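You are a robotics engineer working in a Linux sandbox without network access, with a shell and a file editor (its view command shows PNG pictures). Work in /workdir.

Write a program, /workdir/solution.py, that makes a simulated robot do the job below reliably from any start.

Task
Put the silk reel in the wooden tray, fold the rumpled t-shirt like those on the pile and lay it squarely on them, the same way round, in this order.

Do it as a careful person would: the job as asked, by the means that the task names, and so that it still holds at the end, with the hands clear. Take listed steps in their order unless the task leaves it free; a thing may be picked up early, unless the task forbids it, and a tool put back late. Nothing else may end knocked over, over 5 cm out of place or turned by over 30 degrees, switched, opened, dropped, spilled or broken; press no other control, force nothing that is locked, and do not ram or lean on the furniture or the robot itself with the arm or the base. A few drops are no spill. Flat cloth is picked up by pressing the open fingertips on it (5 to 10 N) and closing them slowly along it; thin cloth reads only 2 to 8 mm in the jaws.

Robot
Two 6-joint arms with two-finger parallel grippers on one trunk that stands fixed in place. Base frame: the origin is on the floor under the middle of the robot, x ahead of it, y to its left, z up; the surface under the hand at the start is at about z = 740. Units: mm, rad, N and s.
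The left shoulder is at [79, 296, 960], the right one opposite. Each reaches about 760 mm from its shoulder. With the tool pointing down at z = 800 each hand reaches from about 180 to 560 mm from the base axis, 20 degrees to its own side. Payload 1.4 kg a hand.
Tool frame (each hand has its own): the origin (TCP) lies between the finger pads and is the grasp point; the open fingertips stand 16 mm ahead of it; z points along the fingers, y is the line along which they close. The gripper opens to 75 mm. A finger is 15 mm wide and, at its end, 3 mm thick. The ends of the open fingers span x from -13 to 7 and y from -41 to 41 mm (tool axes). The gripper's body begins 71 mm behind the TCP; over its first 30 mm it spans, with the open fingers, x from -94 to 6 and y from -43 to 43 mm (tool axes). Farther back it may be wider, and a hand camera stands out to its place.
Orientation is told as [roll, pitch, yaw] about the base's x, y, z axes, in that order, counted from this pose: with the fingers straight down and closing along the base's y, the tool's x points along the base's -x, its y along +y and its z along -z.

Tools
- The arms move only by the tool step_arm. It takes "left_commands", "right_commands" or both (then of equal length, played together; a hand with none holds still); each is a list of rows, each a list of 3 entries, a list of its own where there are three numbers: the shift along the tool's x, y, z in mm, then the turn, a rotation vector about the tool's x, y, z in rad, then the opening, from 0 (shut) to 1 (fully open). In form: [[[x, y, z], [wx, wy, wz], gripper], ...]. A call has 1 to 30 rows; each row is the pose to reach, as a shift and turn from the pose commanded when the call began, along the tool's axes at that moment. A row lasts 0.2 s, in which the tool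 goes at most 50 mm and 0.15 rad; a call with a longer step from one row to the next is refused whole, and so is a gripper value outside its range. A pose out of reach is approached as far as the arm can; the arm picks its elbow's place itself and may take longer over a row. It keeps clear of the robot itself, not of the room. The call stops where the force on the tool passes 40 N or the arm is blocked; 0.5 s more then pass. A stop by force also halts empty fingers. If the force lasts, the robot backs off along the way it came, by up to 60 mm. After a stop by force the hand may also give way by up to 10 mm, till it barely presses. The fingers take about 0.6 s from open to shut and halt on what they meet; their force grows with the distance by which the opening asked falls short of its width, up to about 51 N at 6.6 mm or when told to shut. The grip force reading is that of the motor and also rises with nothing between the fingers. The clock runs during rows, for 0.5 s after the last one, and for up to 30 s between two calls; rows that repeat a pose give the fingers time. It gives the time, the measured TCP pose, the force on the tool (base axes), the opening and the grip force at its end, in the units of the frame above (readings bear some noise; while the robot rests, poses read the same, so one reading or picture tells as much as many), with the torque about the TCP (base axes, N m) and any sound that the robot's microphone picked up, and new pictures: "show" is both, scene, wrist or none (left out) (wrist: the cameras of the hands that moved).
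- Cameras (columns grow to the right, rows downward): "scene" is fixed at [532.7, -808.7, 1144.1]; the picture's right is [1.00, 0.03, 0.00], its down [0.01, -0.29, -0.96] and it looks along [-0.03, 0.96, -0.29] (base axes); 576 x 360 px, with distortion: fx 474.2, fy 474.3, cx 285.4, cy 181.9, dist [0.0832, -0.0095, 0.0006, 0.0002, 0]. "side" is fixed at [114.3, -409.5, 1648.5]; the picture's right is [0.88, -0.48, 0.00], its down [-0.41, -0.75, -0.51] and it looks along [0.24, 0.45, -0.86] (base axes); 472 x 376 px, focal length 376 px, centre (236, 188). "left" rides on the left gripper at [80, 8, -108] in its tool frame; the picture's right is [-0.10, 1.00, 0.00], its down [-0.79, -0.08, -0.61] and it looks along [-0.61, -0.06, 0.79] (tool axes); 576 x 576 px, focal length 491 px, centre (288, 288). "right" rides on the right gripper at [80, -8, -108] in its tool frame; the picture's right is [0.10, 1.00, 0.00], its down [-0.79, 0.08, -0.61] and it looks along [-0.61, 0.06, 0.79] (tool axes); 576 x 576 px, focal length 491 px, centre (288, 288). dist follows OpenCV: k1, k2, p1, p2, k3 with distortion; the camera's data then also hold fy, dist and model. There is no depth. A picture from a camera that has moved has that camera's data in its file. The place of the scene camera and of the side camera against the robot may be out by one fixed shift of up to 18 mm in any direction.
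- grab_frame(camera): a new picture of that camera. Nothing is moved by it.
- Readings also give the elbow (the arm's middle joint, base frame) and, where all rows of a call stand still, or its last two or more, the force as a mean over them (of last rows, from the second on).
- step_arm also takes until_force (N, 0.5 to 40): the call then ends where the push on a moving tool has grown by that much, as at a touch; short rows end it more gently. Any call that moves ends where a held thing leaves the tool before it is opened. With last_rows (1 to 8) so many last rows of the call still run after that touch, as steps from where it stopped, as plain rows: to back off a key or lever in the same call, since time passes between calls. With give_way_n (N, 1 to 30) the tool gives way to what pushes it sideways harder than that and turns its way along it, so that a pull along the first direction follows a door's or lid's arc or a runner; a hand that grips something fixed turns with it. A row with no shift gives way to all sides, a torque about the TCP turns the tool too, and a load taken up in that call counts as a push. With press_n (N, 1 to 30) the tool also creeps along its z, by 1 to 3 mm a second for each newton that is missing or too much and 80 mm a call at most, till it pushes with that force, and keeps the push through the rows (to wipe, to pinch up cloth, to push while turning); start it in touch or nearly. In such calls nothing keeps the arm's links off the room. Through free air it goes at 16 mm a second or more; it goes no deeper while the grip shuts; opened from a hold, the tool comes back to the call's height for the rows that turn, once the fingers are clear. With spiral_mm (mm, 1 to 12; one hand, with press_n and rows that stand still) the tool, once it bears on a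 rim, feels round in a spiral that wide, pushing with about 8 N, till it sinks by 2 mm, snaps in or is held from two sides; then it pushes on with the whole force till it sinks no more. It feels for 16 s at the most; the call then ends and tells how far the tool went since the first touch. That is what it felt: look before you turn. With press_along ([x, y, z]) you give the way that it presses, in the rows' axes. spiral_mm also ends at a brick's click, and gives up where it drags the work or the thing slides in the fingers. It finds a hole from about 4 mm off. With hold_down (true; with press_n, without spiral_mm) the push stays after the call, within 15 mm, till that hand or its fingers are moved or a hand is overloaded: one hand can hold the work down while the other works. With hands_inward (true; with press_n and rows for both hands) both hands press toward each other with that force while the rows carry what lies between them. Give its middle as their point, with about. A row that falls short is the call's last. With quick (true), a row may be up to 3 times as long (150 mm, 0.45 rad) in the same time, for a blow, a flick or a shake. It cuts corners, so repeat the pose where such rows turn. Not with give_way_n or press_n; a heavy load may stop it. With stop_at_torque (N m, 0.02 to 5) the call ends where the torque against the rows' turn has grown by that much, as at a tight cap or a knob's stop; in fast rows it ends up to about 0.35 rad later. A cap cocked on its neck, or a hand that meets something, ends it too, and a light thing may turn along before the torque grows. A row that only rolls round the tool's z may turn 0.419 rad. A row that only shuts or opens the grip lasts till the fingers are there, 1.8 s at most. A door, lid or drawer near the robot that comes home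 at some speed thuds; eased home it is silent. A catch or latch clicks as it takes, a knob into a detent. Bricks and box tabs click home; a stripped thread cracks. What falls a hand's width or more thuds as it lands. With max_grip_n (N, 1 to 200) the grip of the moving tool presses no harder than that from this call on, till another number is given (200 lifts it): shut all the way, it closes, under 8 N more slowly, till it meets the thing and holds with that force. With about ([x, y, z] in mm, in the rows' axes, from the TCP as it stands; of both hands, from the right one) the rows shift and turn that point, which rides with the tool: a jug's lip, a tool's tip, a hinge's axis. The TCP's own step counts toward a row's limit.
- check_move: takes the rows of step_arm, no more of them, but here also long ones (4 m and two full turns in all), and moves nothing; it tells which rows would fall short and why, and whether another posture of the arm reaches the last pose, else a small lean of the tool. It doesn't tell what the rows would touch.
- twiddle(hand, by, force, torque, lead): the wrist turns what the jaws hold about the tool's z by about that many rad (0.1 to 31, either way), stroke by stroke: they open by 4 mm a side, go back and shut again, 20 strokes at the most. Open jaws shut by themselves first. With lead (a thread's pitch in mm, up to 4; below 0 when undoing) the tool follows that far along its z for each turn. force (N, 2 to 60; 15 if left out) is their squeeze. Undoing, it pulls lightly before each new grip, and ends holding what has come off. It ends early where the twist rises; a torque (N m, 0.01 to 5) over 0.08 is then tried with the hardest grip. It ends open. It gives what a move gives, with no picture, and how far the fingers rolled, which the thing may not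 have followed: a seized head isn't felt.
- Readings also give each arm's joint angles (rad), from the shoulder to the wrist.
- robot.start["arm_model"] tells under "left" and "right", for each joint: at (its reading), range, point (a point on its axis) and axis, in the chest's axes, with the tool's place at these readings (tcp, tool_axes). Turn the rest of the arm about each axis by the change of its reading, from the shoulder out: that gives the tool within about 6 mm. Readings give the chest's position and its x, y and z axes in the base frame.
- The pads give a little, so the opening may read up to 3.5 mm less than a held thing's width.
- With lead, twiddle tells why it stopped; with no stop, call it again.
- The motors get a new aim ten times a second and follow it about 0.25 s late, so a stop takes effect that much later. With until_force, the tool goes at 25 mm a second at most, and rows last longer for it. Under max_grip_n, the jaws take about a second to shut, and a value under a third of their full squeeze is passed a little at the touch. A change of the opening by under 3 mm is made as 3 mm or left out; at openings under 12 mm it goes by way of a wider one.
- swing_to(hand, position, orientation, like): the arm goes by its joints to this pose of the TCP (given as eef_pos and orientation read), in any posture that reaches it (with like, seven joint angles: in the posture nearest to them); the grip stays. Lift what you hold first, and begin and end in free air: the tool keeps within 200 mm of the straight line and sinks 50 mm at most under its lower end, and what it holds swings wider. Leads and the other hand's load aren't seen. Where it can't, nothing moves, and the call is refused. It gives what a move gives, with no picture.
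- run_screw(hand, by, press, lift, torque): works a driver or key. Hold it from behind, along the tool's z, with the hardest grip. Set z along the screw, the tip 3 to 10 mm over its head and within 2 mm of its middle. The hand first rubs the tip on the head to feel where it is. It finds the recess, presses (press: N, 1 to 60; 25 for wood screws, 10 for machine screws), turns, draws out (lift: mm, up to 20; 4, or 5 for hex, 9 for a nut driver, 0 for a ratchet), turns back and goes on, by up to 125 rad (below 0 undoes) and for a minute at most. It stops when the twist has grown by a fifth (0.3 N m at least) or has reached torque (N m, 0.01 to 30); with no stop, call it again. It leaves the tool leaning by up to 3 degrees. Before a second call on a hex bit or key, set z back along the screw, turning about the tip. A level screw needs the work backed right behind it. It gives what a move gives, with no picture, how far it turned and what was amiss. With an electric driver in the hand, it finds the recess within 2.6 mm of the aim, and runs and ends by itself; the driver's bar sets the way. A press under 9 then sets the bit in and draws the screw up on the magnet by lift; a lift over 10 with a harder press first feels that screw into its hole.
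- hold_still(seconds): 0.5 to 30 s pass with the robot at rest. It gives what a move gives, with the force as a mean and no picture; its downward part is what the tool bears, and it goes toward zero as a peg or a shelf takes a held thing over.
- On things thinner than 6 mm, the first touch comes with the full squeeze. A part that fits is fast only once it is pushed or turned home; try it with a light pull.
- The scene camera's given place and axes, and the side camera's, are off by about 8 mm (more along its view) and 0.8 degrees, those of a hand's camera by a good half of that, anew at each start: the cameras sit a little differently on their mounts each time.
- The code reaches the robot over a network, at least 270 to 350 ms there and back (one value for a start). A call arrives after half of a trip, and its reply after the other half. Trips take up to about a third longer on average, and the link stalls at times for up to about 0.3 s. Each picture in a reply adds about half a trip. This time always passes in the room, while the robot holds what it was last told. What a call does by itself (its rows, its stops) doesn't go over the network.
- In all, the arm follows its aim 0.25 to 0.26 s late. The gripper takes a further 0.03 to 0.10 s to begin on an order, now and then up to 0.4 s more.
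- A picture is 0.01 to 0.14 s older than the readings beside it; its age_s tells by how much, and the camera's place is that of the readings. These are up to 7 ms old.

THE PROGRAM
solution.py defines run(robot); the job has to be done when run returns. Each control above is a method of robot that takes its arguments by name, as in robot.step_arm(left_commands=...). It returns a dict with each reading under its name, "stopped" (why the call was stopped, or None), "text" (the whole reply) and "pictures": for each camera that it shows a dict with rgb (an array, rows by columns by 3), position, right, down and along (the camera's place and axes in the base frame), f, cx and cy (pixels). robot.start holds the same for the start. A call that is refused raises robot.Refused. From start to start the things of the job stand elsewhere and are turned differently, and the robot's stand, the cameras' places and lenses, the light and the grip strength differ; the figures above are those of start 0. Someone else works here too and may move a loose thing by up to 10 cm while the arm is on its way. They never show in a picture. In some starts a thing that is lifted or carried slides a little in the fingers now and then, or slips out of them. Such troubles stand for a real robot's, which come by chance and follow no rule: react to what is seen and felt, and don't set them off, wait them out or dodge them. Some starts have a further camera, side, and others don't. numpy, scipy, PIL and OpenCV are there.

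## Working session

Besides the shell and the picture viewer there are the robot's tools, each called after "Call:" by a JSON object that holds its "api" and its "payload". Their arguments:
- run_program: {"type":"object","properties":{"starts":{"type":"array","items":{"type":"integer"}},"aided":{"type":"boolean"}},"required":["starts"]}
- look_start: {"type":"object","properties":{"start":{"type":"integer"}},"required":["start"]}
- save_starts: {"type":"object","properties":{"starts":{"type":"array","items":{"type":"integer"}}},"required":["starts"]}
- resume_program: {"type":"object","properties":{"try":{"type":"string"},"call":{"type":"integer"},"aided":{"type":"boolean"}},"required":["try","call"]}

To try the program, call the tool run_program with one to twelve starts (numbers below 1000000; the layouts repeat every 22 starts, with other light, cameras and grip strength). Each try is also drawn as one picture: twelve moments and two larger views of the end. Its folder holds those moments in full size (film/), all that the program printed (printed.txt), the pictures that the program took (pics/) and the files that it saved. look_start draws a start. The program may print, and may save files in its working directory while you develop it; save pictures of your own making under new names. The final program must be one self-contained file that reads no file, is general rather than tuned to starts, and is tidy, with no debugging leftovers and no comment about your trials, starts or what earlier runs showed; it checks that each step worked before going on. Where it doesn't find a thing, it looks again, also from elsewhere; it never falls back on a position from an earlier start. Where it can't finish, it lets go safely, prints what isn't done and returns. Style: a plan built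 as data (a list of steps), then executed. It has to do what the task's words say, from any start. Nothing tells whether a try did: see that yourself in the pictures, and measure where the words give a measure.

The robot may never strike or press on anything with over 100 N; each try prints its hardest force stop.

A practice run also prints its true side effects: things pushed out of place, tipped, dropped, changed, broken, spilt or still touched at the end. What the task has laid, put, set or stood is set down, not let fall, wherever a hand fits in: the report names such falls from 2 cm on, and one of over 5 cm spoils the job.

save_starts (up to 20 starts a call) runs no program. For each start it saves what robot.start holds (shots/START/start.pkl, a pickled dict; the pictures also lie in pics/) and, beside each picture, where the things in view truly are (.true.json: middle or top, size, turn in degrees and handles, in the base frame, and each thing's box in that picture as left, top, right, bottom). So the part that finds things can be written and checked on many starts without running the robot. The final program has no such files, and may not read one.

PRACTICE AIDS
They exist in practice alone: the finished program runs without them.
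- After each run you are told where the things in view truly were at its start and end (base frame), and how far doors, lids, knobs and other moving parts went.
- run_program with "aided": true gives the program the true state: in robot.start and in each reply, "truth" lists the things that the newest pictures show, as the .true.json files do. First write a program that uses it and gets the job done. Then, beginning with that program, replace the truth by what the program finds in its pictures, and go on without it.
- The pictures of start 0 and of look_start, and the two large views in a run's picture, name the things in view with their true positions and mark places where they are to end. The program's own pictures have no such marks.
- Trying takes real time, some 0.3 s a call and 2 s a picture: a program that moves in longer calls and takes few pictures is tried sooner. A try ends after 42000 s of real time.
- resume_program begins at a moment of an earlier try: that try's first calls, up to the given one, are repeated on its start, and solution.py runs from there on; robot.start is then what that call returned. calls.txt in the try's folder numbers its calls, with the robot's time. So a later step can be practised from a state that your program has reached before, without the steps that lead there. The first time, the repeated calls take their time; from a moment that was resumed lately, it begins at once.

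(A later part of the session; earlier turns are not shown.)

View /workdir/dev/t.png

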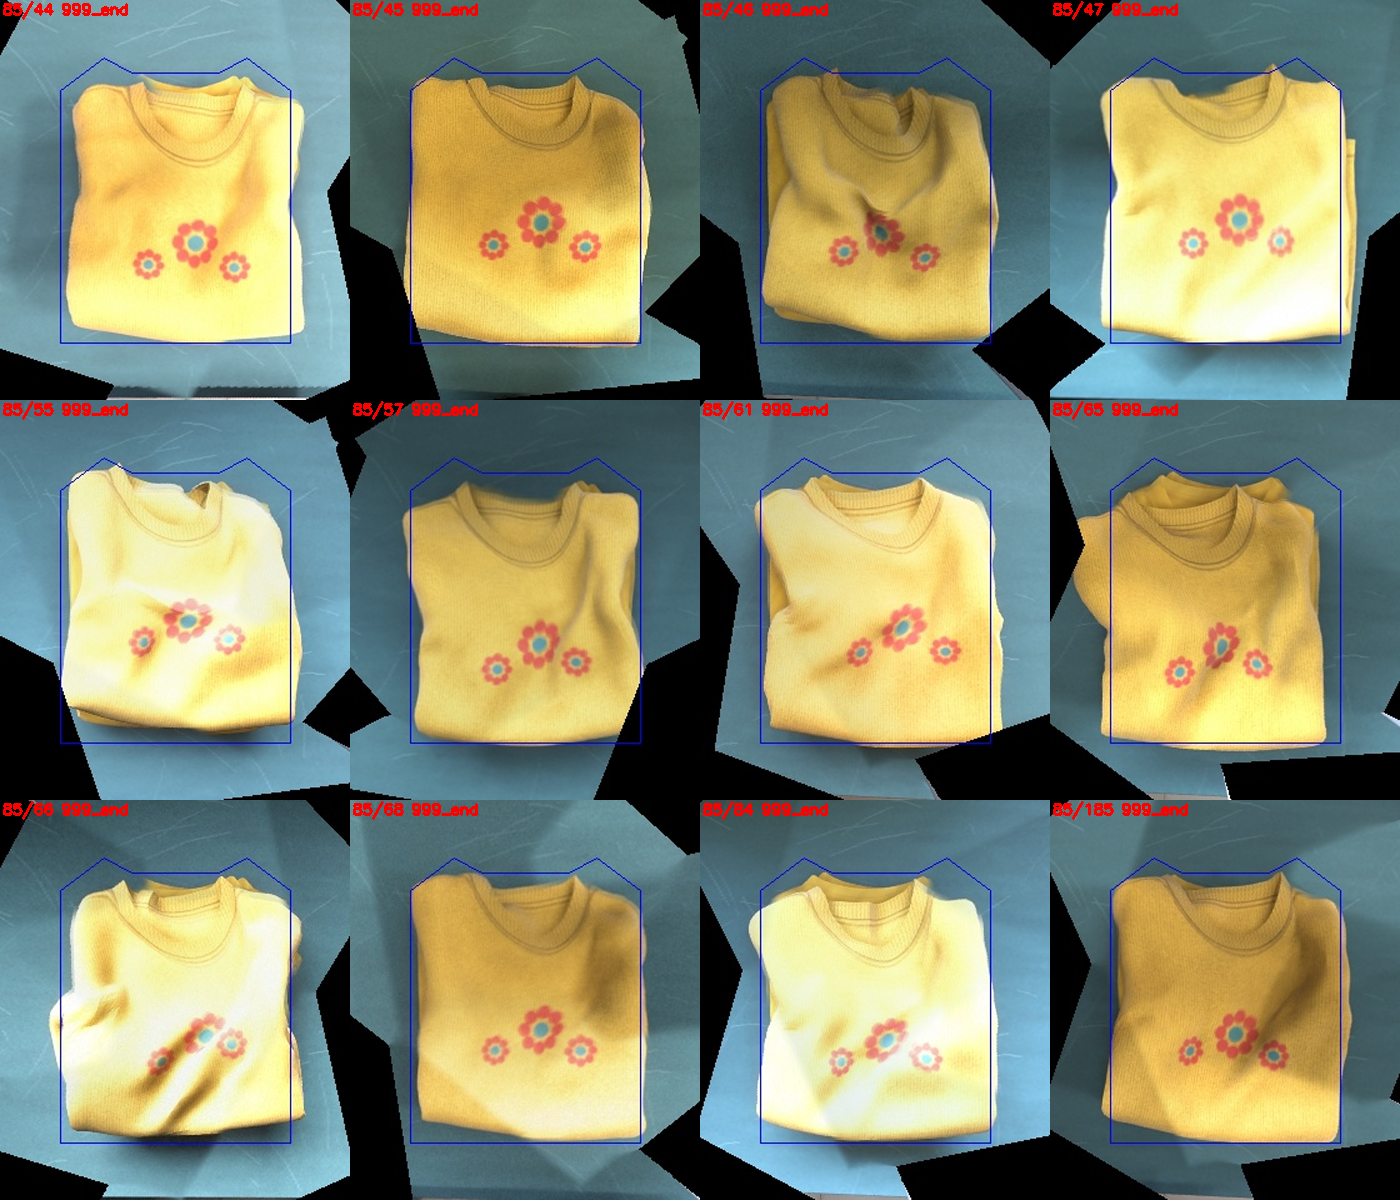

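```bash
cd /workdir/dev; cat src/82_fold*; cat src/90_plan*; cat x1.py; cat build.sh
```

```text
# ---------------------------------------------------------------- folding the shirt
# The shirt is hung by its right fold line and laid face down, which folds that side in. Then the other side is
# folded in, and the shoulders over to the hem. The strip's frame points to the collar; in it the left hand works
# at the lesser coordinates.

SLEEVE = np.array([(108, 165), (81, 115), (0, 0), (-82, 62), (-68, 90)], float)   # about its tip, toward the collar
CORNER = np.array([(110, 0), (0, 0), (0, 110)], float)                            # side seam and hem
FOOTPRINT = dotted(np.array([(200, 105), (-222, 105), (-222, -160), (-40, -160), (92, -245), (222, -57), (222, 57)]), 40)
WIDTH = 174.0
HARDEST_AT_FIRST = [((-186, -270, 345), (186, -270, 345)), ((-186, 88, 8), (186, 88, 8)),
                    ((-200, -142, 0), (88, -230, 0)), ((-180, -142, 85), (108, -230, 85)), ((170, -80, 0, 0.1), (170, 80, 0))]
HARDEST_AT_LAST = [((330, -80, 165, 0.1), (330, 80, 165)), ((30, -78, 0), (30, 78, 0))]
A = dict(tab=28, opening=32, ropening=42, inset=9, force=9, least=1.5, drag=15, far=26)
B = dict(tip=118, down=10, inset=12, opening=26, hem_inset=10, hem_opening=26, loop=(8, 18), gap=16, sweep=28, end=16,
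         arc=((0.15, 0.3), (0.4, 0.5), (0.62, 0.46), (0.82, 0.22), (1, 0)))
C = dict(back=18, inset=12, opening=36, force=8, gap=24, sweep=42, outward=12, lag=19, less=81, high=165, aside=0, twist=1.65, inward=10,
         arc=((0.2, 160, 0), (0.42, 140, 0), (0.62, 95, 0), (0.82, 55, 0.1), (0.97, 36, 0.9), (1, 24, 1)))
D = dict(inset=28, opening=62, force=9, length=140, least=6.7, left=14, gap=46, ridge=23, slack=10, edge=-124, turn=-0.12, pull=10, end=28,
         first=18, apart=16, arc=((0.02, 1.12, 0.6), (0.15, 0.92, 0.6), (0.42, 0.7, 0.55), (0.72, 0.45, 0.5), (0.95, 0.24, 0.4)))


def find_side(outline, collar):
    """The frames of the sleeve and of the hem's corner that lie flat on the right of a shirt seen with its collar ahead."""
    sleeve, miss = fit_edge(SLEEVE, outline, outline[::3], collar + np.radians(np.arange(-40, 41, 5)))
    near = outline[np.linalg.norm(outline - sleeve.at(-290, 100), axis=1) < 130]
    if miss > 6 or not len(near):
        raise Trouble("the shirt shows no flat sleeve")
    corner, miss = fit_edge(CORNER, outline, near, sleeve.angle + np.radians(np.arange(-40, 36, 5)))
    if miss > 6:
        raise Trouble("the shirt shows no flat corner")
    return sleeve, corner


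def efforts(arms, frames, pairs):
    """For each frame, how hard the hands find pairs of places (along, across, height) in it; at height 0 they pinch."""
    def goal(hand, frame, a, u, h, turn=np.pi):
        slack = (1, 1, 0.15, 0.12, 0.02) if h == 0 else (2, 2, 2, 0.8, 2)
        return Goal(at_height(frame.at(a, u), h), wrap(frame.angle + turn), 0.1, slack)

    return sum(postures(arms, [{hand: goal(hand, frame, *place) for hand, place in zip(HANDS, pair)} for frame in frames])[1]
               for pair in pairs)


def place_for_strip(job):
    """Where to lay the shirt and where to draw its hem to, clear of the other things and with every fold in reach."""
    others = job.others | (painted(job.tray.frame.placed(box(TRAY_SIZE))) > 0)
    frames = [Frame(middle, np.radians(angle)) for angle in range(-175, -100, 10)
              for middle in np.mgrid[440:561:20, -110:111:20].reshape(2, -1).T]
    costs = crowding(read_map(clearance(others), np.array([f.placed(FOOTPRINT) for f in frames])).min(axis=1), 30, 8)
    costs += [crowding(f.at(186, -255 - A["drag"])[0], 220, 12) for f in frames]
    hopeful = np.argsort(costs)[:160]
    costs = costs[hopeful] + efforts(job.rig.arms, [frames[i] for i in hopeful], HARDEST_AT_FIRST)
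    choices = [(costs[i], frames[hopeful[i]], a) for i in np.argsort(costs)[:50] for a in (-70, -45, -20, 5)]
    hems = [Frame(frame.at(a, 0), frame.angle) for _, frame, a in choices]
    best = np.argmin([choice[0] for choice in choices] + efforts(job.rig.arms, hems, HARDEST_AT_LAST))
    return choices[best][1], hems[best].origin


def lies_face_up(job):
    frame = Frame(job.shirt.mean(axis=0), 0.0)
    see_shirt(job, frame, (((90, 110), (100, -140)), ((-110, 90), (-110, -130))), 3)
    return area(job.shirt) > 80000


def turn_face_down(job):
    rig = job.rig
    sleeve, corner = find_side(job.shirt, 0.0)
    job.strip, job.landing = place_for_strip(job)
    strip = job.strip
    tab = float(np.clip(220 - corner.at(0, 61)[0], A["tab"], 50))
    askew = np.clip((290 - corner.at(tab, 61)[0]) / 300, 0, 0.15)       # the wrist needs room in front of the trunk
    far = np.clip((reach("right", sleeve.at(104, 158)) - 600) / 80, 0, 1)       # slanting fingers need a wider bite
    spots = {"left": spot(corner.at(0, 61), -corner.along, tab, A["opening"], wrap(corner.angle - askew)),
             "right": spot(sleeve.at(104, 158), sleeve.along, A["inset"] - 3 * far, A["ropening"] + 14 * far, wrap(sleeve.angle))}
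    station = {hand: taken.goal for hand, taken in pinch(rig, spots, A["force"], 3, A["least"]).items()}
    ends = np.array([A["inset"] + tab - 243, 186 + A["far"] * far])

    def line(frame, u, h, slack=0):
        return {hand: Goal(at_height(frame.at(a, u), h), frame.angle, 0.0, CARRY) for hand, a in zip(HANDS, ends + [slack, 0])}

    start, angle = (station["left"].p + station["right"].p)[:2] / 2, heading(station["right"].p - station["left"].p)
    swing = [line(Frame(start + (strip.at(0, -262 - A["drag"]) - start) * s ** 2 + np.sin(np.pi * s) * np.array([50, -40]),
                        angle + (strip.angle - angle) * s), 0, h, 10)
             for s, h in ((0.03, 270), (0.15, 375), (0.3, 375), (0.45, 375), (0.6, 375), (0.8, 375), (1, 375))]
    rig.move(lifted(station, 110, CARRY), *swing, speed=160, rest=3)
    check_hold(rig)
    d = A["drag"]
    rig.move(*(line(strip, u, h) for u, h in ((-260 - d, 350), (-192 - d * A.get("late", 1), 290), (-70 - d * A.get("later", 0.5), 190), (30, 90), (75, 28), (88, 8))), speed=120)
    let_go(rig, 20.0)


def lies_face_down(job):
    see_shirt(job, job.strip, (((-160, -90), (170, 40)), ((130, -150), (-120, 50))), 4)
    points = job.strip.of(job.shirt)
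    slope, edge = np.polyfit(*np.transpose([(a, span_at(points, a)[1]) for a in range(-170, 171, 20)]), 1)
    job.strip = Frame(job.strip.at(0, edge - WIDTH / 2), job.strip.angle + np.arctan(slope))
    return 95000 < area(job.shirt) < 130000 and np.ptp(points[:, 0]) > 400


def fold_other_side(job):
    rig, strip = job.rig, job.strip
    sleeve, corner = find_side(job.shirt, strip.angle)
    cuff = unit(SLEEVE[3])
    spots = {"left": spot(corner.at(18, 0), -corner.across, B["hem_inset"], B["hem_opening"], wrap(corner.angle + np.pi)),
             "right": spot(sleeve.placed(B["down"] * cuff), -strip.across, B["inset"], B["opening"], wrap(strip.angle + np.pi))}
    taken = pinch(rig, spots, 7, 3)
    stations = [{} for _ in B["arc"]]
    lengthwise = strip.of(job.shirt)[:, 0]
    droop = np.clip((lengthwise.min() + lengthwise.max()) / 2 + B["tip"] - strip.of(sleeve.origin)[0], 0, 45)
    for hand, loop, ahead in zip(HANDS, B["loop"], (0, droop)):
        goal = taken[hand].goal
        flap = -WIDTH / 2 - strip.of(goal.p)[1] - taken[hand].opening / 2
        for station, (share, rise) in zip(stations, B["arc"]):
            place = goal.p[:2] + share * ((2 * flap - loop) * strip.across + ahead * strip.along)
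            station[hand] = goal._replace(p=at_height(place, B["end"] + rise * flap), slack=CARRY)
    rig.move(*stations, speed=110)
    check_hold(rig)
    let_go(rig, B["gap"], B["sweep"] * strip.across)


def fit_strip(job, ends, length):
    """Sets the strip's frame between its long sides, with the origin on its straight end."""
    shape = np.array([(-ends * length, 90), (0, 90), (0, -90), (-ends * length, -90)], float)
    end = ends * np.max(ends * job.strip.of(job.shirt)[:, 0])
    origins = job.strip.placed(np.mgrid[-30:31:5, -30:31:5].reshape(2, -1).T + [end, 0])
    return fit_edge(shape, job.shirt, origins, job.strip.angle + np.radians(np.arange(-20, 21, 4)))


def is_a_strip(job):
    see_shirt(job, job.strip, (((-160, -40), (170, 40)), ((150, -60), (-120, 50))), 8)
    job.hem, miss = fit_strip(job, -1, 360)
    return miss < 12 and np.ptp(job.hem.of(job.shirt)[:, 1]) < WIDTH + 45


def drift(view, hem, side):
    """How far to the left of its frame the strip's end lies, as seen past the shut fingers."""
    past_fingers = cv2.fillPoly(np.ones(view.rgb.shape[:2], np.uint8), [np.array(SHUT_FINGERS)], 0)
    shifts = np.arange(-25, 36)

    def seen(layer, u):
        band = hem.placed(np.stack(np.meshgrid(np.arange(10, 115, 3), u + shifts), axis=-1))
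        return view.read(layer * past_fingers, at_height(band, 5))

    edges = sum(seen(view.colours.cloth, side + gap) * seen(view.colours.table, side - gap) for gap in (3, 6, 10, 15, 20))
    return shifts[np.argmax(edges.mean(axis=1) - 0.002 * abs(shifts - 10))]


def fold_in_half(job):
    rig, hem = job.rig, job.hem
    points, spots = hem.of(job.shirt), {}
    yaws = {"left": wrap(hem.angle + 0.1), "right": wrap(hem.angle + np.pi)}
    for index, hand in enumerate(HANDS):
        side = span_at(points, points[:, 0].max() - 60)[index]
        a = span_at(points, side + SIDE[hand] * 16, 1)[1] - C["back"]
        spots[hand] = spot(hem.at(a, span_at(points, a - 10)[index]), -SIDE[hand] * hem.across, C["inset"], C["opening"], yaws[hand])
    held = {hand: hem.of(taken.goal.p) for hand, taken in pinch(rig, spots, C["force"], 8).items()}
    start, middle = np.mean(list(held.values()), axis=0)

    def hold(a, h, turn, aside=0.0, twist=0.0):
        station = {}
        for hand, (own, u) in held.items():
            ahead, higher = (own - start) * direction(np.pi * turn)
            place = at_height(hem.at(a + ahead, u + aside + SIDE[hand] * C["inward"] * min(twist + 0.4, 1)), h + higher)
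            station[hand] = Goal(place, yaws[hand] + SIDE[hand] * twist * C["twist"], 0.1, (0.7, 0.7, 0.15, 0.4, 1.0))
        return station

    landing, high = hem.of(job.landing)[0], C["high"]
    far, end = landing + start - C["less"], landing + C["lag"]
    rig.move(hold(start - 4, 40, 0.1), hold(start + 0.3 * (far - start), 0.8 * high, 0.25), hold(far, high, 0.3),
             speed=100, rest=2, show="wrist")
    check_hold(rig)
    sides = span_at(points, 45)
    aside = drift(rig.views()[1], Frame(hem.at(landing, 0), hem.angle), sides[0]) + np.mean(sides) - middle + C["aside"]
    hanging(job, rig.views(), aside)
    rig.move(*(hold(far + (end - far) * share, h, 0.3 + 0.7 * share, aside * min(0.3 + share, 1), twist)
               for share, h, twist in C["arc"]), speed=100)
    check_hold(rig)
    let_go(rig, C["gap"], -C["sweep"] * hem.along, -C["outward"] * hem.across)
    job.strip = Frame(hem.at(end + 55, middle + aside), hem.angle)


def is_folded(job):
    see_shirt(job, job.strip, (((-70, -60), (70, 90)), ((70, -90), (-70, 60))), 14)
    job.fold, miss = fit_strip(job, 1, 170)
    length, width = np.ptp(job.fold.of(job.shirt), axis=0)
    return miss < 12 and length < 275 and width < WIDTH + 70


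def lay_on_pile(job):
    rig, fold, length, ridge = job.rig, job.fold, D["length"], D["ridge"]
    job.pile = locate(rig, "pile", find_pile, job.pile, PILE_HEIGHT)
    sides = span_at(fold.of(job.shirt), -length)
    spots = {hand: spot(fold.at(-length, u), -SIDE[hand] * fold.across, D["inset"], D["opening"], wrap(fold.angle + np.pi))
             for hand, u in zip(HANDS, sides)}
    taken = pinch(rig, spots, D["force"], 12, D["least"])
    middle = np.mean([t.goal.p[:2] for t in taken.values()], axis=0)
    half = norm(taken["left"].goal.p[:2] - middle) - D["slack"]
    leaves = {hand: np.append(ridge * fold.along, 0) @ rig.pose(hand).R for hand in HANDS}
    pile = job.pile.frame
    start, target = Frame(middle, fold.angle), Frame(pile.at(D["edge"], D["left"]), wrap(pile.angle) - np.pi + D["turn"])

    def hold(frame, a, h, tilt=0.6, share=1.0):
        return {hand: Goal(at_height(frame.at(a, -SIDE[hand] * half), h), wrap(frame.angle + np.pi), tilt, CARRY, share * leaves[hand])
                for hand in HANDS}

    free = length - ridge
    high = free + 80
    rig.move(hold(start, 30, 60, 0.3), hold(start, 80, 160, 0.4), hold(start, 110, high), speed=120, rest=1)
    check_hold(rig)
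    between = Frame((start.at(110, 0) + target.at(-60, 0)) / 2, target.angle)
    rig.move(hold(between, 0, high), hold(target, 0, high), speed=150, rest=3)
    rig.move(*(hold(target, -a * free, PILE_HEIGHT + h * free, tilt) for a, h, tilt in D["arc"]),
             hold(target, -length - D["pull"], PILE_HEIGHT + D["end"], 0.3, 0), speed=100)
    check_hold(rig)
    rig.set_jaws(HANDS, [D["first"]])
    rig.move({hand: goal._replace(p=goal.p + [*(SIDE[hand] * D["apart"] * pile.across), 0]) for hand, goal in rig.goals().items()},
             speed=25, jaws=D["gap"])
    let_go(rig, D["gap"])


def overhang(job):
    """By how much the cloth on the pile reaches past the pile's edges."""
    pile, level = job.pile.frame, PILE_HEIGHT + 15
    seen = TableMap(inspect(job.rig, nearer_hand(pile.origin), pile.origin, level), level)
    found = outlines(solid(seen.cloth, 4), 15000)
    if not found:
        raise Trouble("the pile is not to be seen")
    return np.max(abs(pile.of(found[0])), axis=0) - FOLDED.max(axis=0)


def lies_on_pile(job):
    return overhang(job).max() < 25


# ---------------------------------------------------------------- the plan


class Job:
    """The robot, and what was last seen of each thing."""

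    def __init__(self, robot):
        self.rig = Rig(robot)
        self.views = self.rig.views()
        self.room = self.others = self.reel = self.tray = self.pile = self.shirt = None
        self.strip = self.landing = self.hem = self.fold = None
        self.matches = 0


def survey(job):
    """Looks over the table with both hands, and learns from the pictures where the hands truly are."""
    rig = job.rig
    rig.restart()
    job.views += gaze(rig, OUTSKIRTS if job.room else SURVEY)
    job.matches = calibrate(rig.arms, job.views)
    job.room = TableMap(job.views)
    job.reel, job.tray, job.pile = (find(job.views) for find in (find_reel, find_tray, find_pile))
    job.shirt = next(iter(outlines(solid(job.room.cloth, 4), 60000)), None)


def knows_the_table(job):
    if job.matches < 30 or any(thing is None for thing in (job.reel, job.tray, job.pile, job.shirt)):
        return False
    to_be_moved = painted(job.shirt) | painted(job.reel.frame.origin + box(np.array([60, 60])))
    job.others = job.room.taken() & (clearance(to_be_moved) > 12)
    across = to_places(np.argwhere(solid(job.room.table, 10))[:, ::-1])[:, 1]
    for hand, arm in job.rig.arms.items():
        arm.side_room = max(SIDE_ROOM, np.max(SIDE[hand] * across))
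        arm.pile = at_height(job.pile.frame.origin, -100), np.append(abs(FOLDED @ job.pile.frame.axes).max(axis=0) + 8, 100 + PILE_HEIGHT + 15)
    return True


# A step: what it achieves, the look that tells whether it can begin, the deed, the look that tells whether it worked.
Step = namedtuple("Step", "aim ready deed done tries")
PLAN = [
    Step("find the things on the table", None, survey, knows_the_table, 3),
    Step("put the silk reel in the tray", sees_reel_and_tray, put_reel_in_tray, reel_is_in_tray, 5),
    Step("lay the t-shirt face down with one side folded in", lies_face_up, turn_face_down, lies_face_down, 3),
    Step("fold in its other side", lies_face_down, fold_other_side, is_a_strip, 3),
    Step("fold it in half", is_a_strip, fold_in_half, is_folded, 3),
    Step("lay it on the pile", is_folded, lay_on_pile, lies_on_pile, 3),
]


def carry_out(job, step, just_seen):
    """Tries a step, each time after a fresh look, until it is seen to have worked. Returns whether it did."""
    for attempt in range(step.tries):
        try:
            if step.ready and (attempt or step.ready is not just_seen) and not step.ready(job):
                return False
            step.deed(job)
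            if step.done(job):
                return True
            print(f"Did not manage to {step.aim}.")
        except (Trouble, job.rig.robot.Refused) as trouble:
            print(f"Could not {step.aim}: {trouble}.")
            let_go_safely(job.rig)
    return False


def run(robot):
    job, just_seen = Job(robot), None
    for index, step in enumerate(PLAN):
        if not carry_out(job, step, just_seen):
            print("Not done:", "; ".join(left.aim for left in PLAN[index:]))
            return
        just_seen = step.done
    print("The reel is in the tray, and the t-shirt lies folded on the pile.")
LETTERS = 'SRABCD'
def steps(job, letters, seen=None):
    for k in letters:
        STAGE[0] = k; step = PLAN[LETTERS.index(k)]; step = step._replace(**{f: globals()[getattr(step, f).__name__] for f in ('ready', 'deed', 'done') if getattr(step, f)})
        log(k, 't', job.rig.reply['t']); ok = carry_out(job, step._replace(tries=min(step.tries, TRIES)), step.ready if seen == 'resumed' else seen); seen = step.done
        if k == 'R' and ok and 'A' in letters: STAGE[0] = 'A'; lies_face_up(job); seen = lies_face_up
        if k == 'D': final_look(job)
        if not ok: log('  FAILED'); TAP.snap('fail'); return
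        keep(job, k)
TRIES = 9
def hanging(job, views, aside):
    for v in views: cv2.imwrite('h_%03d_%s.jpg' % (TAP.n, v.arm.hand[0]), v.rgb[..., ::-1])
    log('  hanging', TAP.n, 'aside %.0f' % aside, where(job.rig), truth_in(job.hem))
def side_look(job, F, tag='v'):
    v = job.rig.look(alone('left', watching('left', F.at(25, 0), 20, wrap(F.angle + np.pi / 2 - azimuth('left', F.origin)), Look(45, 0.85, 0.85, 0.45))))['left']
    im = v.rgb[..., ::-1].copy()
    for a in range(-60, 121, 20):
        for h in (0, 20, 40, 60): cv2.circle(im, tuple(int(x) for x in v.project(at_height(F.at(a, 0), h))), 1 + (a == 0), (255, 0, 0), -1)
    cv2.imwrite('v_%03d_%s.jpg' % (TAP.n, tag), im[60:330])
    log('  side', truth_in(F), 'neck z', *[t['neck'][2] - 740 for t in TAP.thing('rumpled') if len(t['neck']) > 2])
def released(job, F):
    job.fold = F; keep(job, 'F')
def run(robot):
    try:
        job = Job(Tap(robot)); seen = None
        if robot.start['t'] > 1:
            lines = open('/workdir/dev/queue.txt').read().strip().split('\n'); open('/workdir/dev/queue.txt', 'w').write('\n'.join(lines[1:] + lines[:1]) + '\n')
            src, label, letters, code = (lines[0] + ' ').split(' ', 3); log(src, label, code); restore(job, src, label); seen = 'resumed'
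        else: letters, code = PLANS.get(START, PLANS[None]); log(code)
        exec(code, globals()); steps(job, letters, seen)
    except Exception: log(traceback.format_exc()[-600:])
V1 = "D.update(inset=32, opening=70, slack=12, ridge=24, gap=54, apart=22)"
V2 = "D.update(length=152, end=20, apart=28)"
PLANS = {None: ("SRABCD", ""), **{s: ("SRABCD", V1) for s in (44, 55, 57, 61)}, **{s: ("SRABCD", V2) for s in (45, 46, 47, 185)}}
#!/bin/bash
# usage: build.sh [experiment files...]; without any, the final program
cd /workdir/dev
if [ $# -eq 0 ]; then cat src/*.py > ../solution.py; else cat src/*.py harness.py "$@" > ../solution.py; fi
python3 -c "import ast;ast.parse(open('/workdir/solution.py').read())"
```

```bash
cd /workdir/dev; cat src/00_head* src/10_geometry* src/12_paths*
```

```text
"""Put the silk reel in the tray, fold the t-shirt and lay it on the pile."""
from collections import namedtuple
from contextlib import suppress
from itertools import product

import cv2
import numpy as np
from scipy.linalg import block_diag
from scipy.ndimage import map_coordinates
from scipy.optimize import least_squares
from scipy.spatial.transform import Rotation

cv2.setNumThreads(1)

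HANDS = ("left", "right")
SIDE = {"left": 1.0, "right": -1.0}
OTHER = {"left": "right", "right": "left"}
TABLE_Z, TABLE_FRONT = 740.0, 200.0      # the top, and from where on it is in easy reach
OPEN = 75.0


class Trouble(Exception):
    """A step cannot be finished."""


class Stopped(Trouble):
    """A move was cut short."""


# ---------------------------------------------------------------- geometry and kinematics

Pose = namedtuple("Pose", "p R")
DOWN = np.diag([-1.0, 1.0, -1.0])
TIP = np.array([-2.0, 0.0, 16.0])            # middle between the fingertips, from the TCP in tool axes
WRIST_TO_TIP = TIP + [44.0, 0.0, 166.3]
UPPER_ARM, FOREARM = 264.0, np.hypot(245.0, 60.0)
LINK_OFFSETS = np.array([(0, 0, 0), (20, 0, 0), (0, 0, UPPER_ARM), (245, 0, 60), (0, 0, -74), (0, 0, 0)])
JOINT_AXES = (2, 1, 1, 1, 0, 2)
JOINT_ZEROS = np.array([0, 0, -np.pi / 2, -np.pi / 2, 0, 0])
JOINT_LOW = np.array([-2.55, -1.50, 0.30, -1.55, -1.55, -2.07])
JOINT_HIGH = np.array([2.55, 2.02, 3.02, 1.55, 1.55, 2.07])


def turned(axis, angle):
    """The turn about a base axis (0, 1 or 2), for one angle or an array of them."""
    i, j = (axis + 1) % 3, (axis + 2) % 3
    R = np.zeros(np.shape(angle) + (3, 3))
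    R[..., axis, axis] = 1
    R[..., i, i] = R[..., j, j] = np.cos(angle)
    R[..., j, i], R[..., i, j] = np.sin(angle), -np.sin(angle)
    return R


def rotvec(R):
    return Rotation.from_matrix(R).as_rotvec()


def norm(v):
    return float(np.linalg.norm(v))


def unit(v):
    return np.asarray(v, float) / max(norm(v), 1e-9)


def wrap(a):
    return (a + np.pi) % (2 * np.pi) - np.pi


def heading(v):
    return np.arctan2(np.asarray(v)[..., 1], np.asarray(v)[..., 0])


def direction(a):
    return np.array([np.cos(a), np.sin(a)])


def resampled(track, times, new_times):
    return np.column_stack([np.interp(new_times, times, column) for column in np.transpose(track)])


def at_height(xy, h):
    """The point h mm over the table at xy, for one place or many."""
    return np.insert(np.asarray(xy, float)[..., :2], 2, TABLE_Z + h, axis=-1)


def shoulder(hand):
    return np.array([60.0, 300.0 * SIDE[hand], 960.0])


def azimuth(hand, p):
    return heading(np.asarray(p)[:2] - shoulder(hand)[:2])


def reach(hand, p):
    return norm(np.asarray(p)[:2] - shoulder(hand)[:2])


def attitude(yaw, tilt=0.0):
    """Fingers down, the camera facing along yaw, then the fingertips swung out that way by tilt."""
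    return turned(2, yaw) @ turned(1, -np.asarray(tilt)) @ DOWN


def angles_of(R):
    """The yaw and the tilt of an attitude."""
    yaw = wrap(heading(R[:, 1]) - np.pi / 2)
    return yaw, np.arctan2(R[:2, 2] @ direction(yaw), -R[2, 2])


def forward(hand, q):
    """The fingertips' pose at joint angles q (one set or many), with each link's origin and axes."""
    p, R = shoulder(hand) + np.zeros(q.shape[:-1] + (3,)), np.eye(3)
    origins, frames = [], []
    for joint, axis in enumerate(JOINT_AXES):
        p = p + R @ LINK_OFFSETS[joint]
        R = R @ turned(axis, q[..., joint] + JOINT_ZEROS[joint])
        origins.append(p)
        frames.append(R)
    return Pose(p + R @ DOWN @ WRIST_TO_TIP, R @ DOWN), origins, frames


def inverse(hand, pose):
    """The joint angles for a fingertip pose; a pose too far away gives a stretched arm."""
    w = pose.p - pose.R @ WRIST_TO_TIP - shoulder(hand)
    swing = heading(w)
    A = turned(2, -swing) @ pose.R
    lean = np.arcsin(np.clip(A[1, 2], -1, 1))
    pitch = np.arctan2(-A[0, 2], -A[2, 2])
    G = turned(0, -lean) @ turned(1, -pitch) @ A @ DOWN
    r, z = np.hypot(w[0], w[1]) - 20 + 74 * np.sin(pitch), w[2] + 74 * np.cos(pitch)
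    bend = np.arccos(np.clip((r * r + z * z - UPPER_ARM ** 2 - FOREARM ** 2) / (2 * UPPER_ARM * FOREARM), -1, 1))
    lift = np.arctan2(r, z) - np.arctan2(FOREARM * np.sin(bend), UPPER_ARM + FOREARM * np.cos(bend))
    elbow = bend + np.arctan2(60, 245)
    return np.array([swing, lift, elbow, pitch + np.pi - lift - elbow, lean, heading(G[:, 0])])


def load_torques(origins, frames, point, weight):
    """The torque (N m) about each joint of a weight (N) that hangs at a point."""
    torques = []
    for origin, frame, axis in zip(origins, frames, JOINT_AXES):
        lever = point - origin
        torques.append(lever[..., 0] * frame[..., 1, axis] - lever[..., 1] * frame[..., 0, axis])
    return 1e-3 * weight * np.stack(torques, axis=-1)


def weight_torques(hand, q):
    """The torque of the arm's own weight about each joint."""
    tool, origins, frames = forward(hand, q)
    parts = ((11.8, (origins[1] + origins[2]) / 2, 1), (9.8, (origins[2] + origins[3]) / 2, 2),
             (13.7, origins[4] + 60 * tool.R[..., 2], 4))
    return sum(load_torques(origins, frames, centre, weight) * (np.arange(6) <= last) for weight, centre, last in parts)


def bent(q, torques, errors):
    """The angles at which the links truly stand when the joints read q."""
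    return q + errors[:6] + torques * [0, errors[6], errors[7], errors[8], errors[8], 0]


# ---------------------------------------------------------------- planning the way of both arms
# A goal is a place for the fingertips with a wished yaw and tilt, and both fingertips level (no roll).
# Its slack tells how much each may be missed: mm across, mm in height, and rad of yaw, tilt and roll.
# With a point (in tool axes, from the fingertips), the place is meant for that point.

Goal = namedtuple("Goal", "p yaw tilt slack point", defaults=(np.zeros(3),))
ROAM, LOOK = (60, 12, 2.0, 1.5, 2.0), (8, 8, 0.08, 0.05, 0.2)
CARRY, LEVEL = (0.7, 0.7, 0.5, 0.6, 1.0), (0.5, 0.5, 0.2, 0.3, 0.01)
KNOT_SPACING, JOINT_STEP, WRIST_TURN = 35.0, 0.3, 1.85
PLATFORM = (np.array([0.0, 0.0, 845.5]), np.array([165.0, 900.0, 26.5]))      # under the shoulders: middle, half sizes
SIDE_ROOM = 490.0          # an arm swings out no farther than this, unless the table was seen to go on

# An arm as balls (link, x, y, z, radius): the fingers, the hand with its camera, the wrist, the forearm and the upper arm.
BALLS = np.array([(5, -36, 0, -146, 24), (5, -39, 42, -91, 14), (5, -39, -42, -91, 14), (5, 41, 48, -98, 20),
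                  (5, 41, -48, -98, 20), (5, 0, 0, -51, 32), (5, 0, 0, 0, 34), (5, -64, 0, -53, 10),
                  (5, -122, 0, -44, 18), (4, 55, 0, 0, 38), (4, 106, 0, 0, 42), (3, 0, 0, 0, 44)]
                 + [(2, x, 0, 60, 36) for x in (200, 155, 110, 65, 20)]
                 + [(1, 0, 0, z, 45) for z in (50, 105, 160, 215)] + [(2, 0, 0, 0, 56)], float)
RADII = BALLS[:, 4]
HAND_PART, UPPER_PART = slice(0, 10), slice(17, 21)


def ball_centres(hand, q):
    _, origins, frames = forward(hand, q)
    return np.stack([origins[int(ball[0])] + frames[int(ball[0])] @ ball[1:4] for ball in BALLS], axis=-2)


def ball_gaps(a, b, radii_a, radii_b):
    """For each ball of a, the gap to the nearest ball of b."""
    squares = (a * a).sum(axis=-1)[..., None] + (b * b).sum(axis=-1)[..., None, :] - 2 * a @ b.swapaxes(-1, -2)
    return (np.sqrt(np.maximum(squares, 1e-6)) - radii_b).min(axis=-1) - radii_a


def box_gaps(points, middle, half):
    """How far points lie outside a box; inside it is negative."""
    beyond = abs(points - middle) - half
    return np.linalg.norm(np.maximum(beyond, 0), axis=-1) + np.minimum(beyond.max(axis=-1), 0)


def crowding(room, wanted, scale):
    return (np.maximum(wanted - room, 0) / scale) ** 2


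def shortcomings(arms, q, goals, margin):
    """How badly the joint angles (..., knot, hand, joint) miss the goals or crowd joint ends and obstacles."""
    terms, centres = [], []
    for index, hand in enumerate(HANDS):
        own, goal = q[..., index, :], goals[hand]
        tip = arms[hand].true_pose(own)
        terms += [(tip.p + (tip.R @ goal.point[..., None])[..., 0] - goal.p) / goal.slack[:, [0, 0, 1]],
                  (wrap(heading(tip.R[..., 1]) - np.pi / 2 - goal.yaw) / goal.slack[:, 2])[..., None],
                  (tip.R[..., 2] - attitude(goal.yaw, goal.tilt)[..., 2]) / goal.slack[:, 3:4],
                  tip.R[..., 2, 1:2] / goal.slack[:, 4:],
                  crowding(np.minimum(own - JOINT_LOW, JOINT_HIGH - own), 0.14 + margin / 300, 0.035),
                  crowding(own[..., 2:3], 0.9, 0.4)]
        centres.append(ball_centres(hand, own))
        near, radii = centres[-1][..., HAND_PART, :], RADII[HAND_PART]
        to_platform, to_pile = (box_gaps(near, *block) for block in (PLATFORM, arms[hand].pile))
        to_arm = ball_gaps(near, centres[-1][..., UPPER_PART, :], radii, RADII[UPPER_PART])
        to_shoulder = np.linalg.norm(np.maximum(near - shoulder(hand), [-np.inf, -np.inf, 0]), axis=-1)
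        terms += [crowding(gap, wanted + margin, scale) for gap, wanted, scale in
                  ((to_platform - radii, 24, 7), (to_shoulder - radii, 92, 7), (to_arm, 30, 10),
                   ((near[..., 2] - radii)[..., 1:] - TABLE_Z, 40, 10), ((to_pile - radii)[..., 1:], 22, 6))]
        terms.append(crowding(arms[hand].side_room - SIDE[hand] * centres[-1][..., 1] - RADII, 0, 4))
    apart = 40 + margin + 0.4 * np.maximum(*(goals[hand].slack[:, :1] for hand in HANDS))
    return np.concatenate(terms + [crowding(ball_gaps(*centres, RADII, RADII), apart, 10)], axis=-1)


def within_turn(hand, goal):
    """The goal with no more of its yaw than the wrist can give."""
    outward = azimuth(hand, goal.p)
    return goal._replace(yaw=np.clip(goal.yaw, outward - WRIST_TURN, outward + WRIST_TURN))


def knots_through(arms, stations, way):
    """Goals at short steps from where the hands are through the stations; a hand left out stays."""
    last = {hand: arms[hand].goal for hand in HANDS}
    knots = {hand: [] for hand in HANDS}
    for station in stations:
        ends = {hand: within_turn(hand, station.get(hand, last[hand])) for hand in HANDS}
        count = max(int(norm(ends[hand].p - last[hand].p) / KNOT_SPACING + abs(ends[hand].yaw - last[hand].yaw) / 0.4)
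                    for hand in HANDS) + 1
        for hand in HANDS:
            a, b = last[hand], ends[hand]
            for s in np.arange(1, count + 1) / count:
                slack = way if way and s < 1 and hand in station else b.slack
                p, yaw, tilt, point = (u + (v - u) * s for u, v in zip((*a[:3], a.point), (*b[:3], b.point)))
                knots[hand].append(Goal(p, yaw, tilt, slack, point))
        last = ends
    return knots


def first_guess(hand, goal):
    """Joint angles for a goal, with the fingers swung outward as far as reach demands."""
    outward = azimuth(hand, goal.p)
    for swing in np.arange(0, 1.6, 0.1):
        R = turned(2, outward) @ turned(1, -swing) @ turned(2, -outward) @ attitude(goal.yaw, goal.tilt)
        q = inverse(hand, Pose(goal.p, R))
        if q[2] > 0.7 and q[3] < 1.45:
            break
    return np.clip(q, JOINT_LOW + 0.2, JOINT_HIGH - 0.1)


def smooth_path(arms, knots, margin=0.0):
    """The joint angles (knot, hand, joint) that best meet the knots on a smooth way from the present ones."""
    goals = {hand: Goal(*map(np.array, zip(*knots[hand]))) for hand in HANDS}
    q = np.array([[first_guess(hand, goal) for goal in knots[hand]] for hand in HANDS]).swapaxes(0, 1)
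    start, count = np.array([[arms[hand].q for hand in HANDS]]), len(q)
    steps = np.kron(np.eye(count) - np.eye(count, k=-1), np.eye(12)) / JOINT_STEP
    stiffness, nudges = steps.T @ steps, 1e-5 * np.eye(13, 12, k=-1).reshape(13, 1, 2, 6)

    def cost(path):
        return np.sum(shortcomings(arms, path, goals, margin) ** 2) + np.sum((steps @ (path - start).ravel()) ** 2)

    best, damping = cost(q), 30.0
    for _ in range(60):
        misses = shortcomings(arms, q + nudges, goals, margin)
        slopes = (misses[1:] - misses[0]).swapaxes(0, 1) / 1e-5
        curvature = block_diag(*(slopes @ slopes.swapaxes(1, 2))) + stiffness
        gradient = (slopes @ misses[0][..., None]).ravel() + stiffness @ (q - start).ravel()
        while damping < 1e8:
            trial = q - np.linalg.solve(curvature + damping * np.eye(q.size), gradient).reshape(q.shape)
            if cost(trial) < best:
                break
            damping *= 4
        else:
            break
        gain, q, damping = best - cost(trial), trial, damping / 3
        best -= gain
        if gain < 0.002 * count and damping < 100:
            break
    return q


def postures(arms, stations):
    """For each of many stations, the best joint angles of both arms and how badly they meet it."""
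    goals = {hand: Goal(*map(np.array, zip(*(station[hand] for station in stations)))) for hand in HANDS}
    q = np.array([[first_guess(hand, station[hand]) for hand in HANDS] for station in stations])
    nudges, damping = 1e-5 * np.eye(13, 12, k=-1).reshape(13, 1, 2, 6), np.full(len(q), 30.0)
    best = np.sum(shortcomings(arms, q, goals, 0) ** 2, axis=1)
    for _ in range(14):
        misses = shortcomings(arms, q + nudges, goals, 0)
        slopes = (misses[1:] - misses[0]).swapaxes(0, 1) / 1e-5
        curvature = slopes @ slopes.swapaxes(1, 2) + damping[:, None, None] * np.eye(12)
        trial = q - np.linalg.solve(curvature, slopes @ misses[0][..., None]).reshape(q.shape)
        cost = np.sum(shortcomings(arms, trial, goals, 0) ** 2, axis=1)
        better = cost < best
        q[better], best[better] = trial[better], cost[better]
        damping *= np.where(better, 0.4, 8)
    return q, best


def facing(hand, place, closing):
    """The yaw nearest to the arm's own heading at which the jaws close along a heading."""
    outward = azimuth(hand, place)
    return outward + wrap(2 * (closing - np.pi / 2 - outward)) / 2


def shifted(station, shift, slack=None):
    return {hand: goal._replace(p=goal.p + shift, slack=slack or goal.slack) for hand, goal in station.items()}


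def lifted(station, h, slack=None):
    return shifted(station, [0, 0, h], slack)
```

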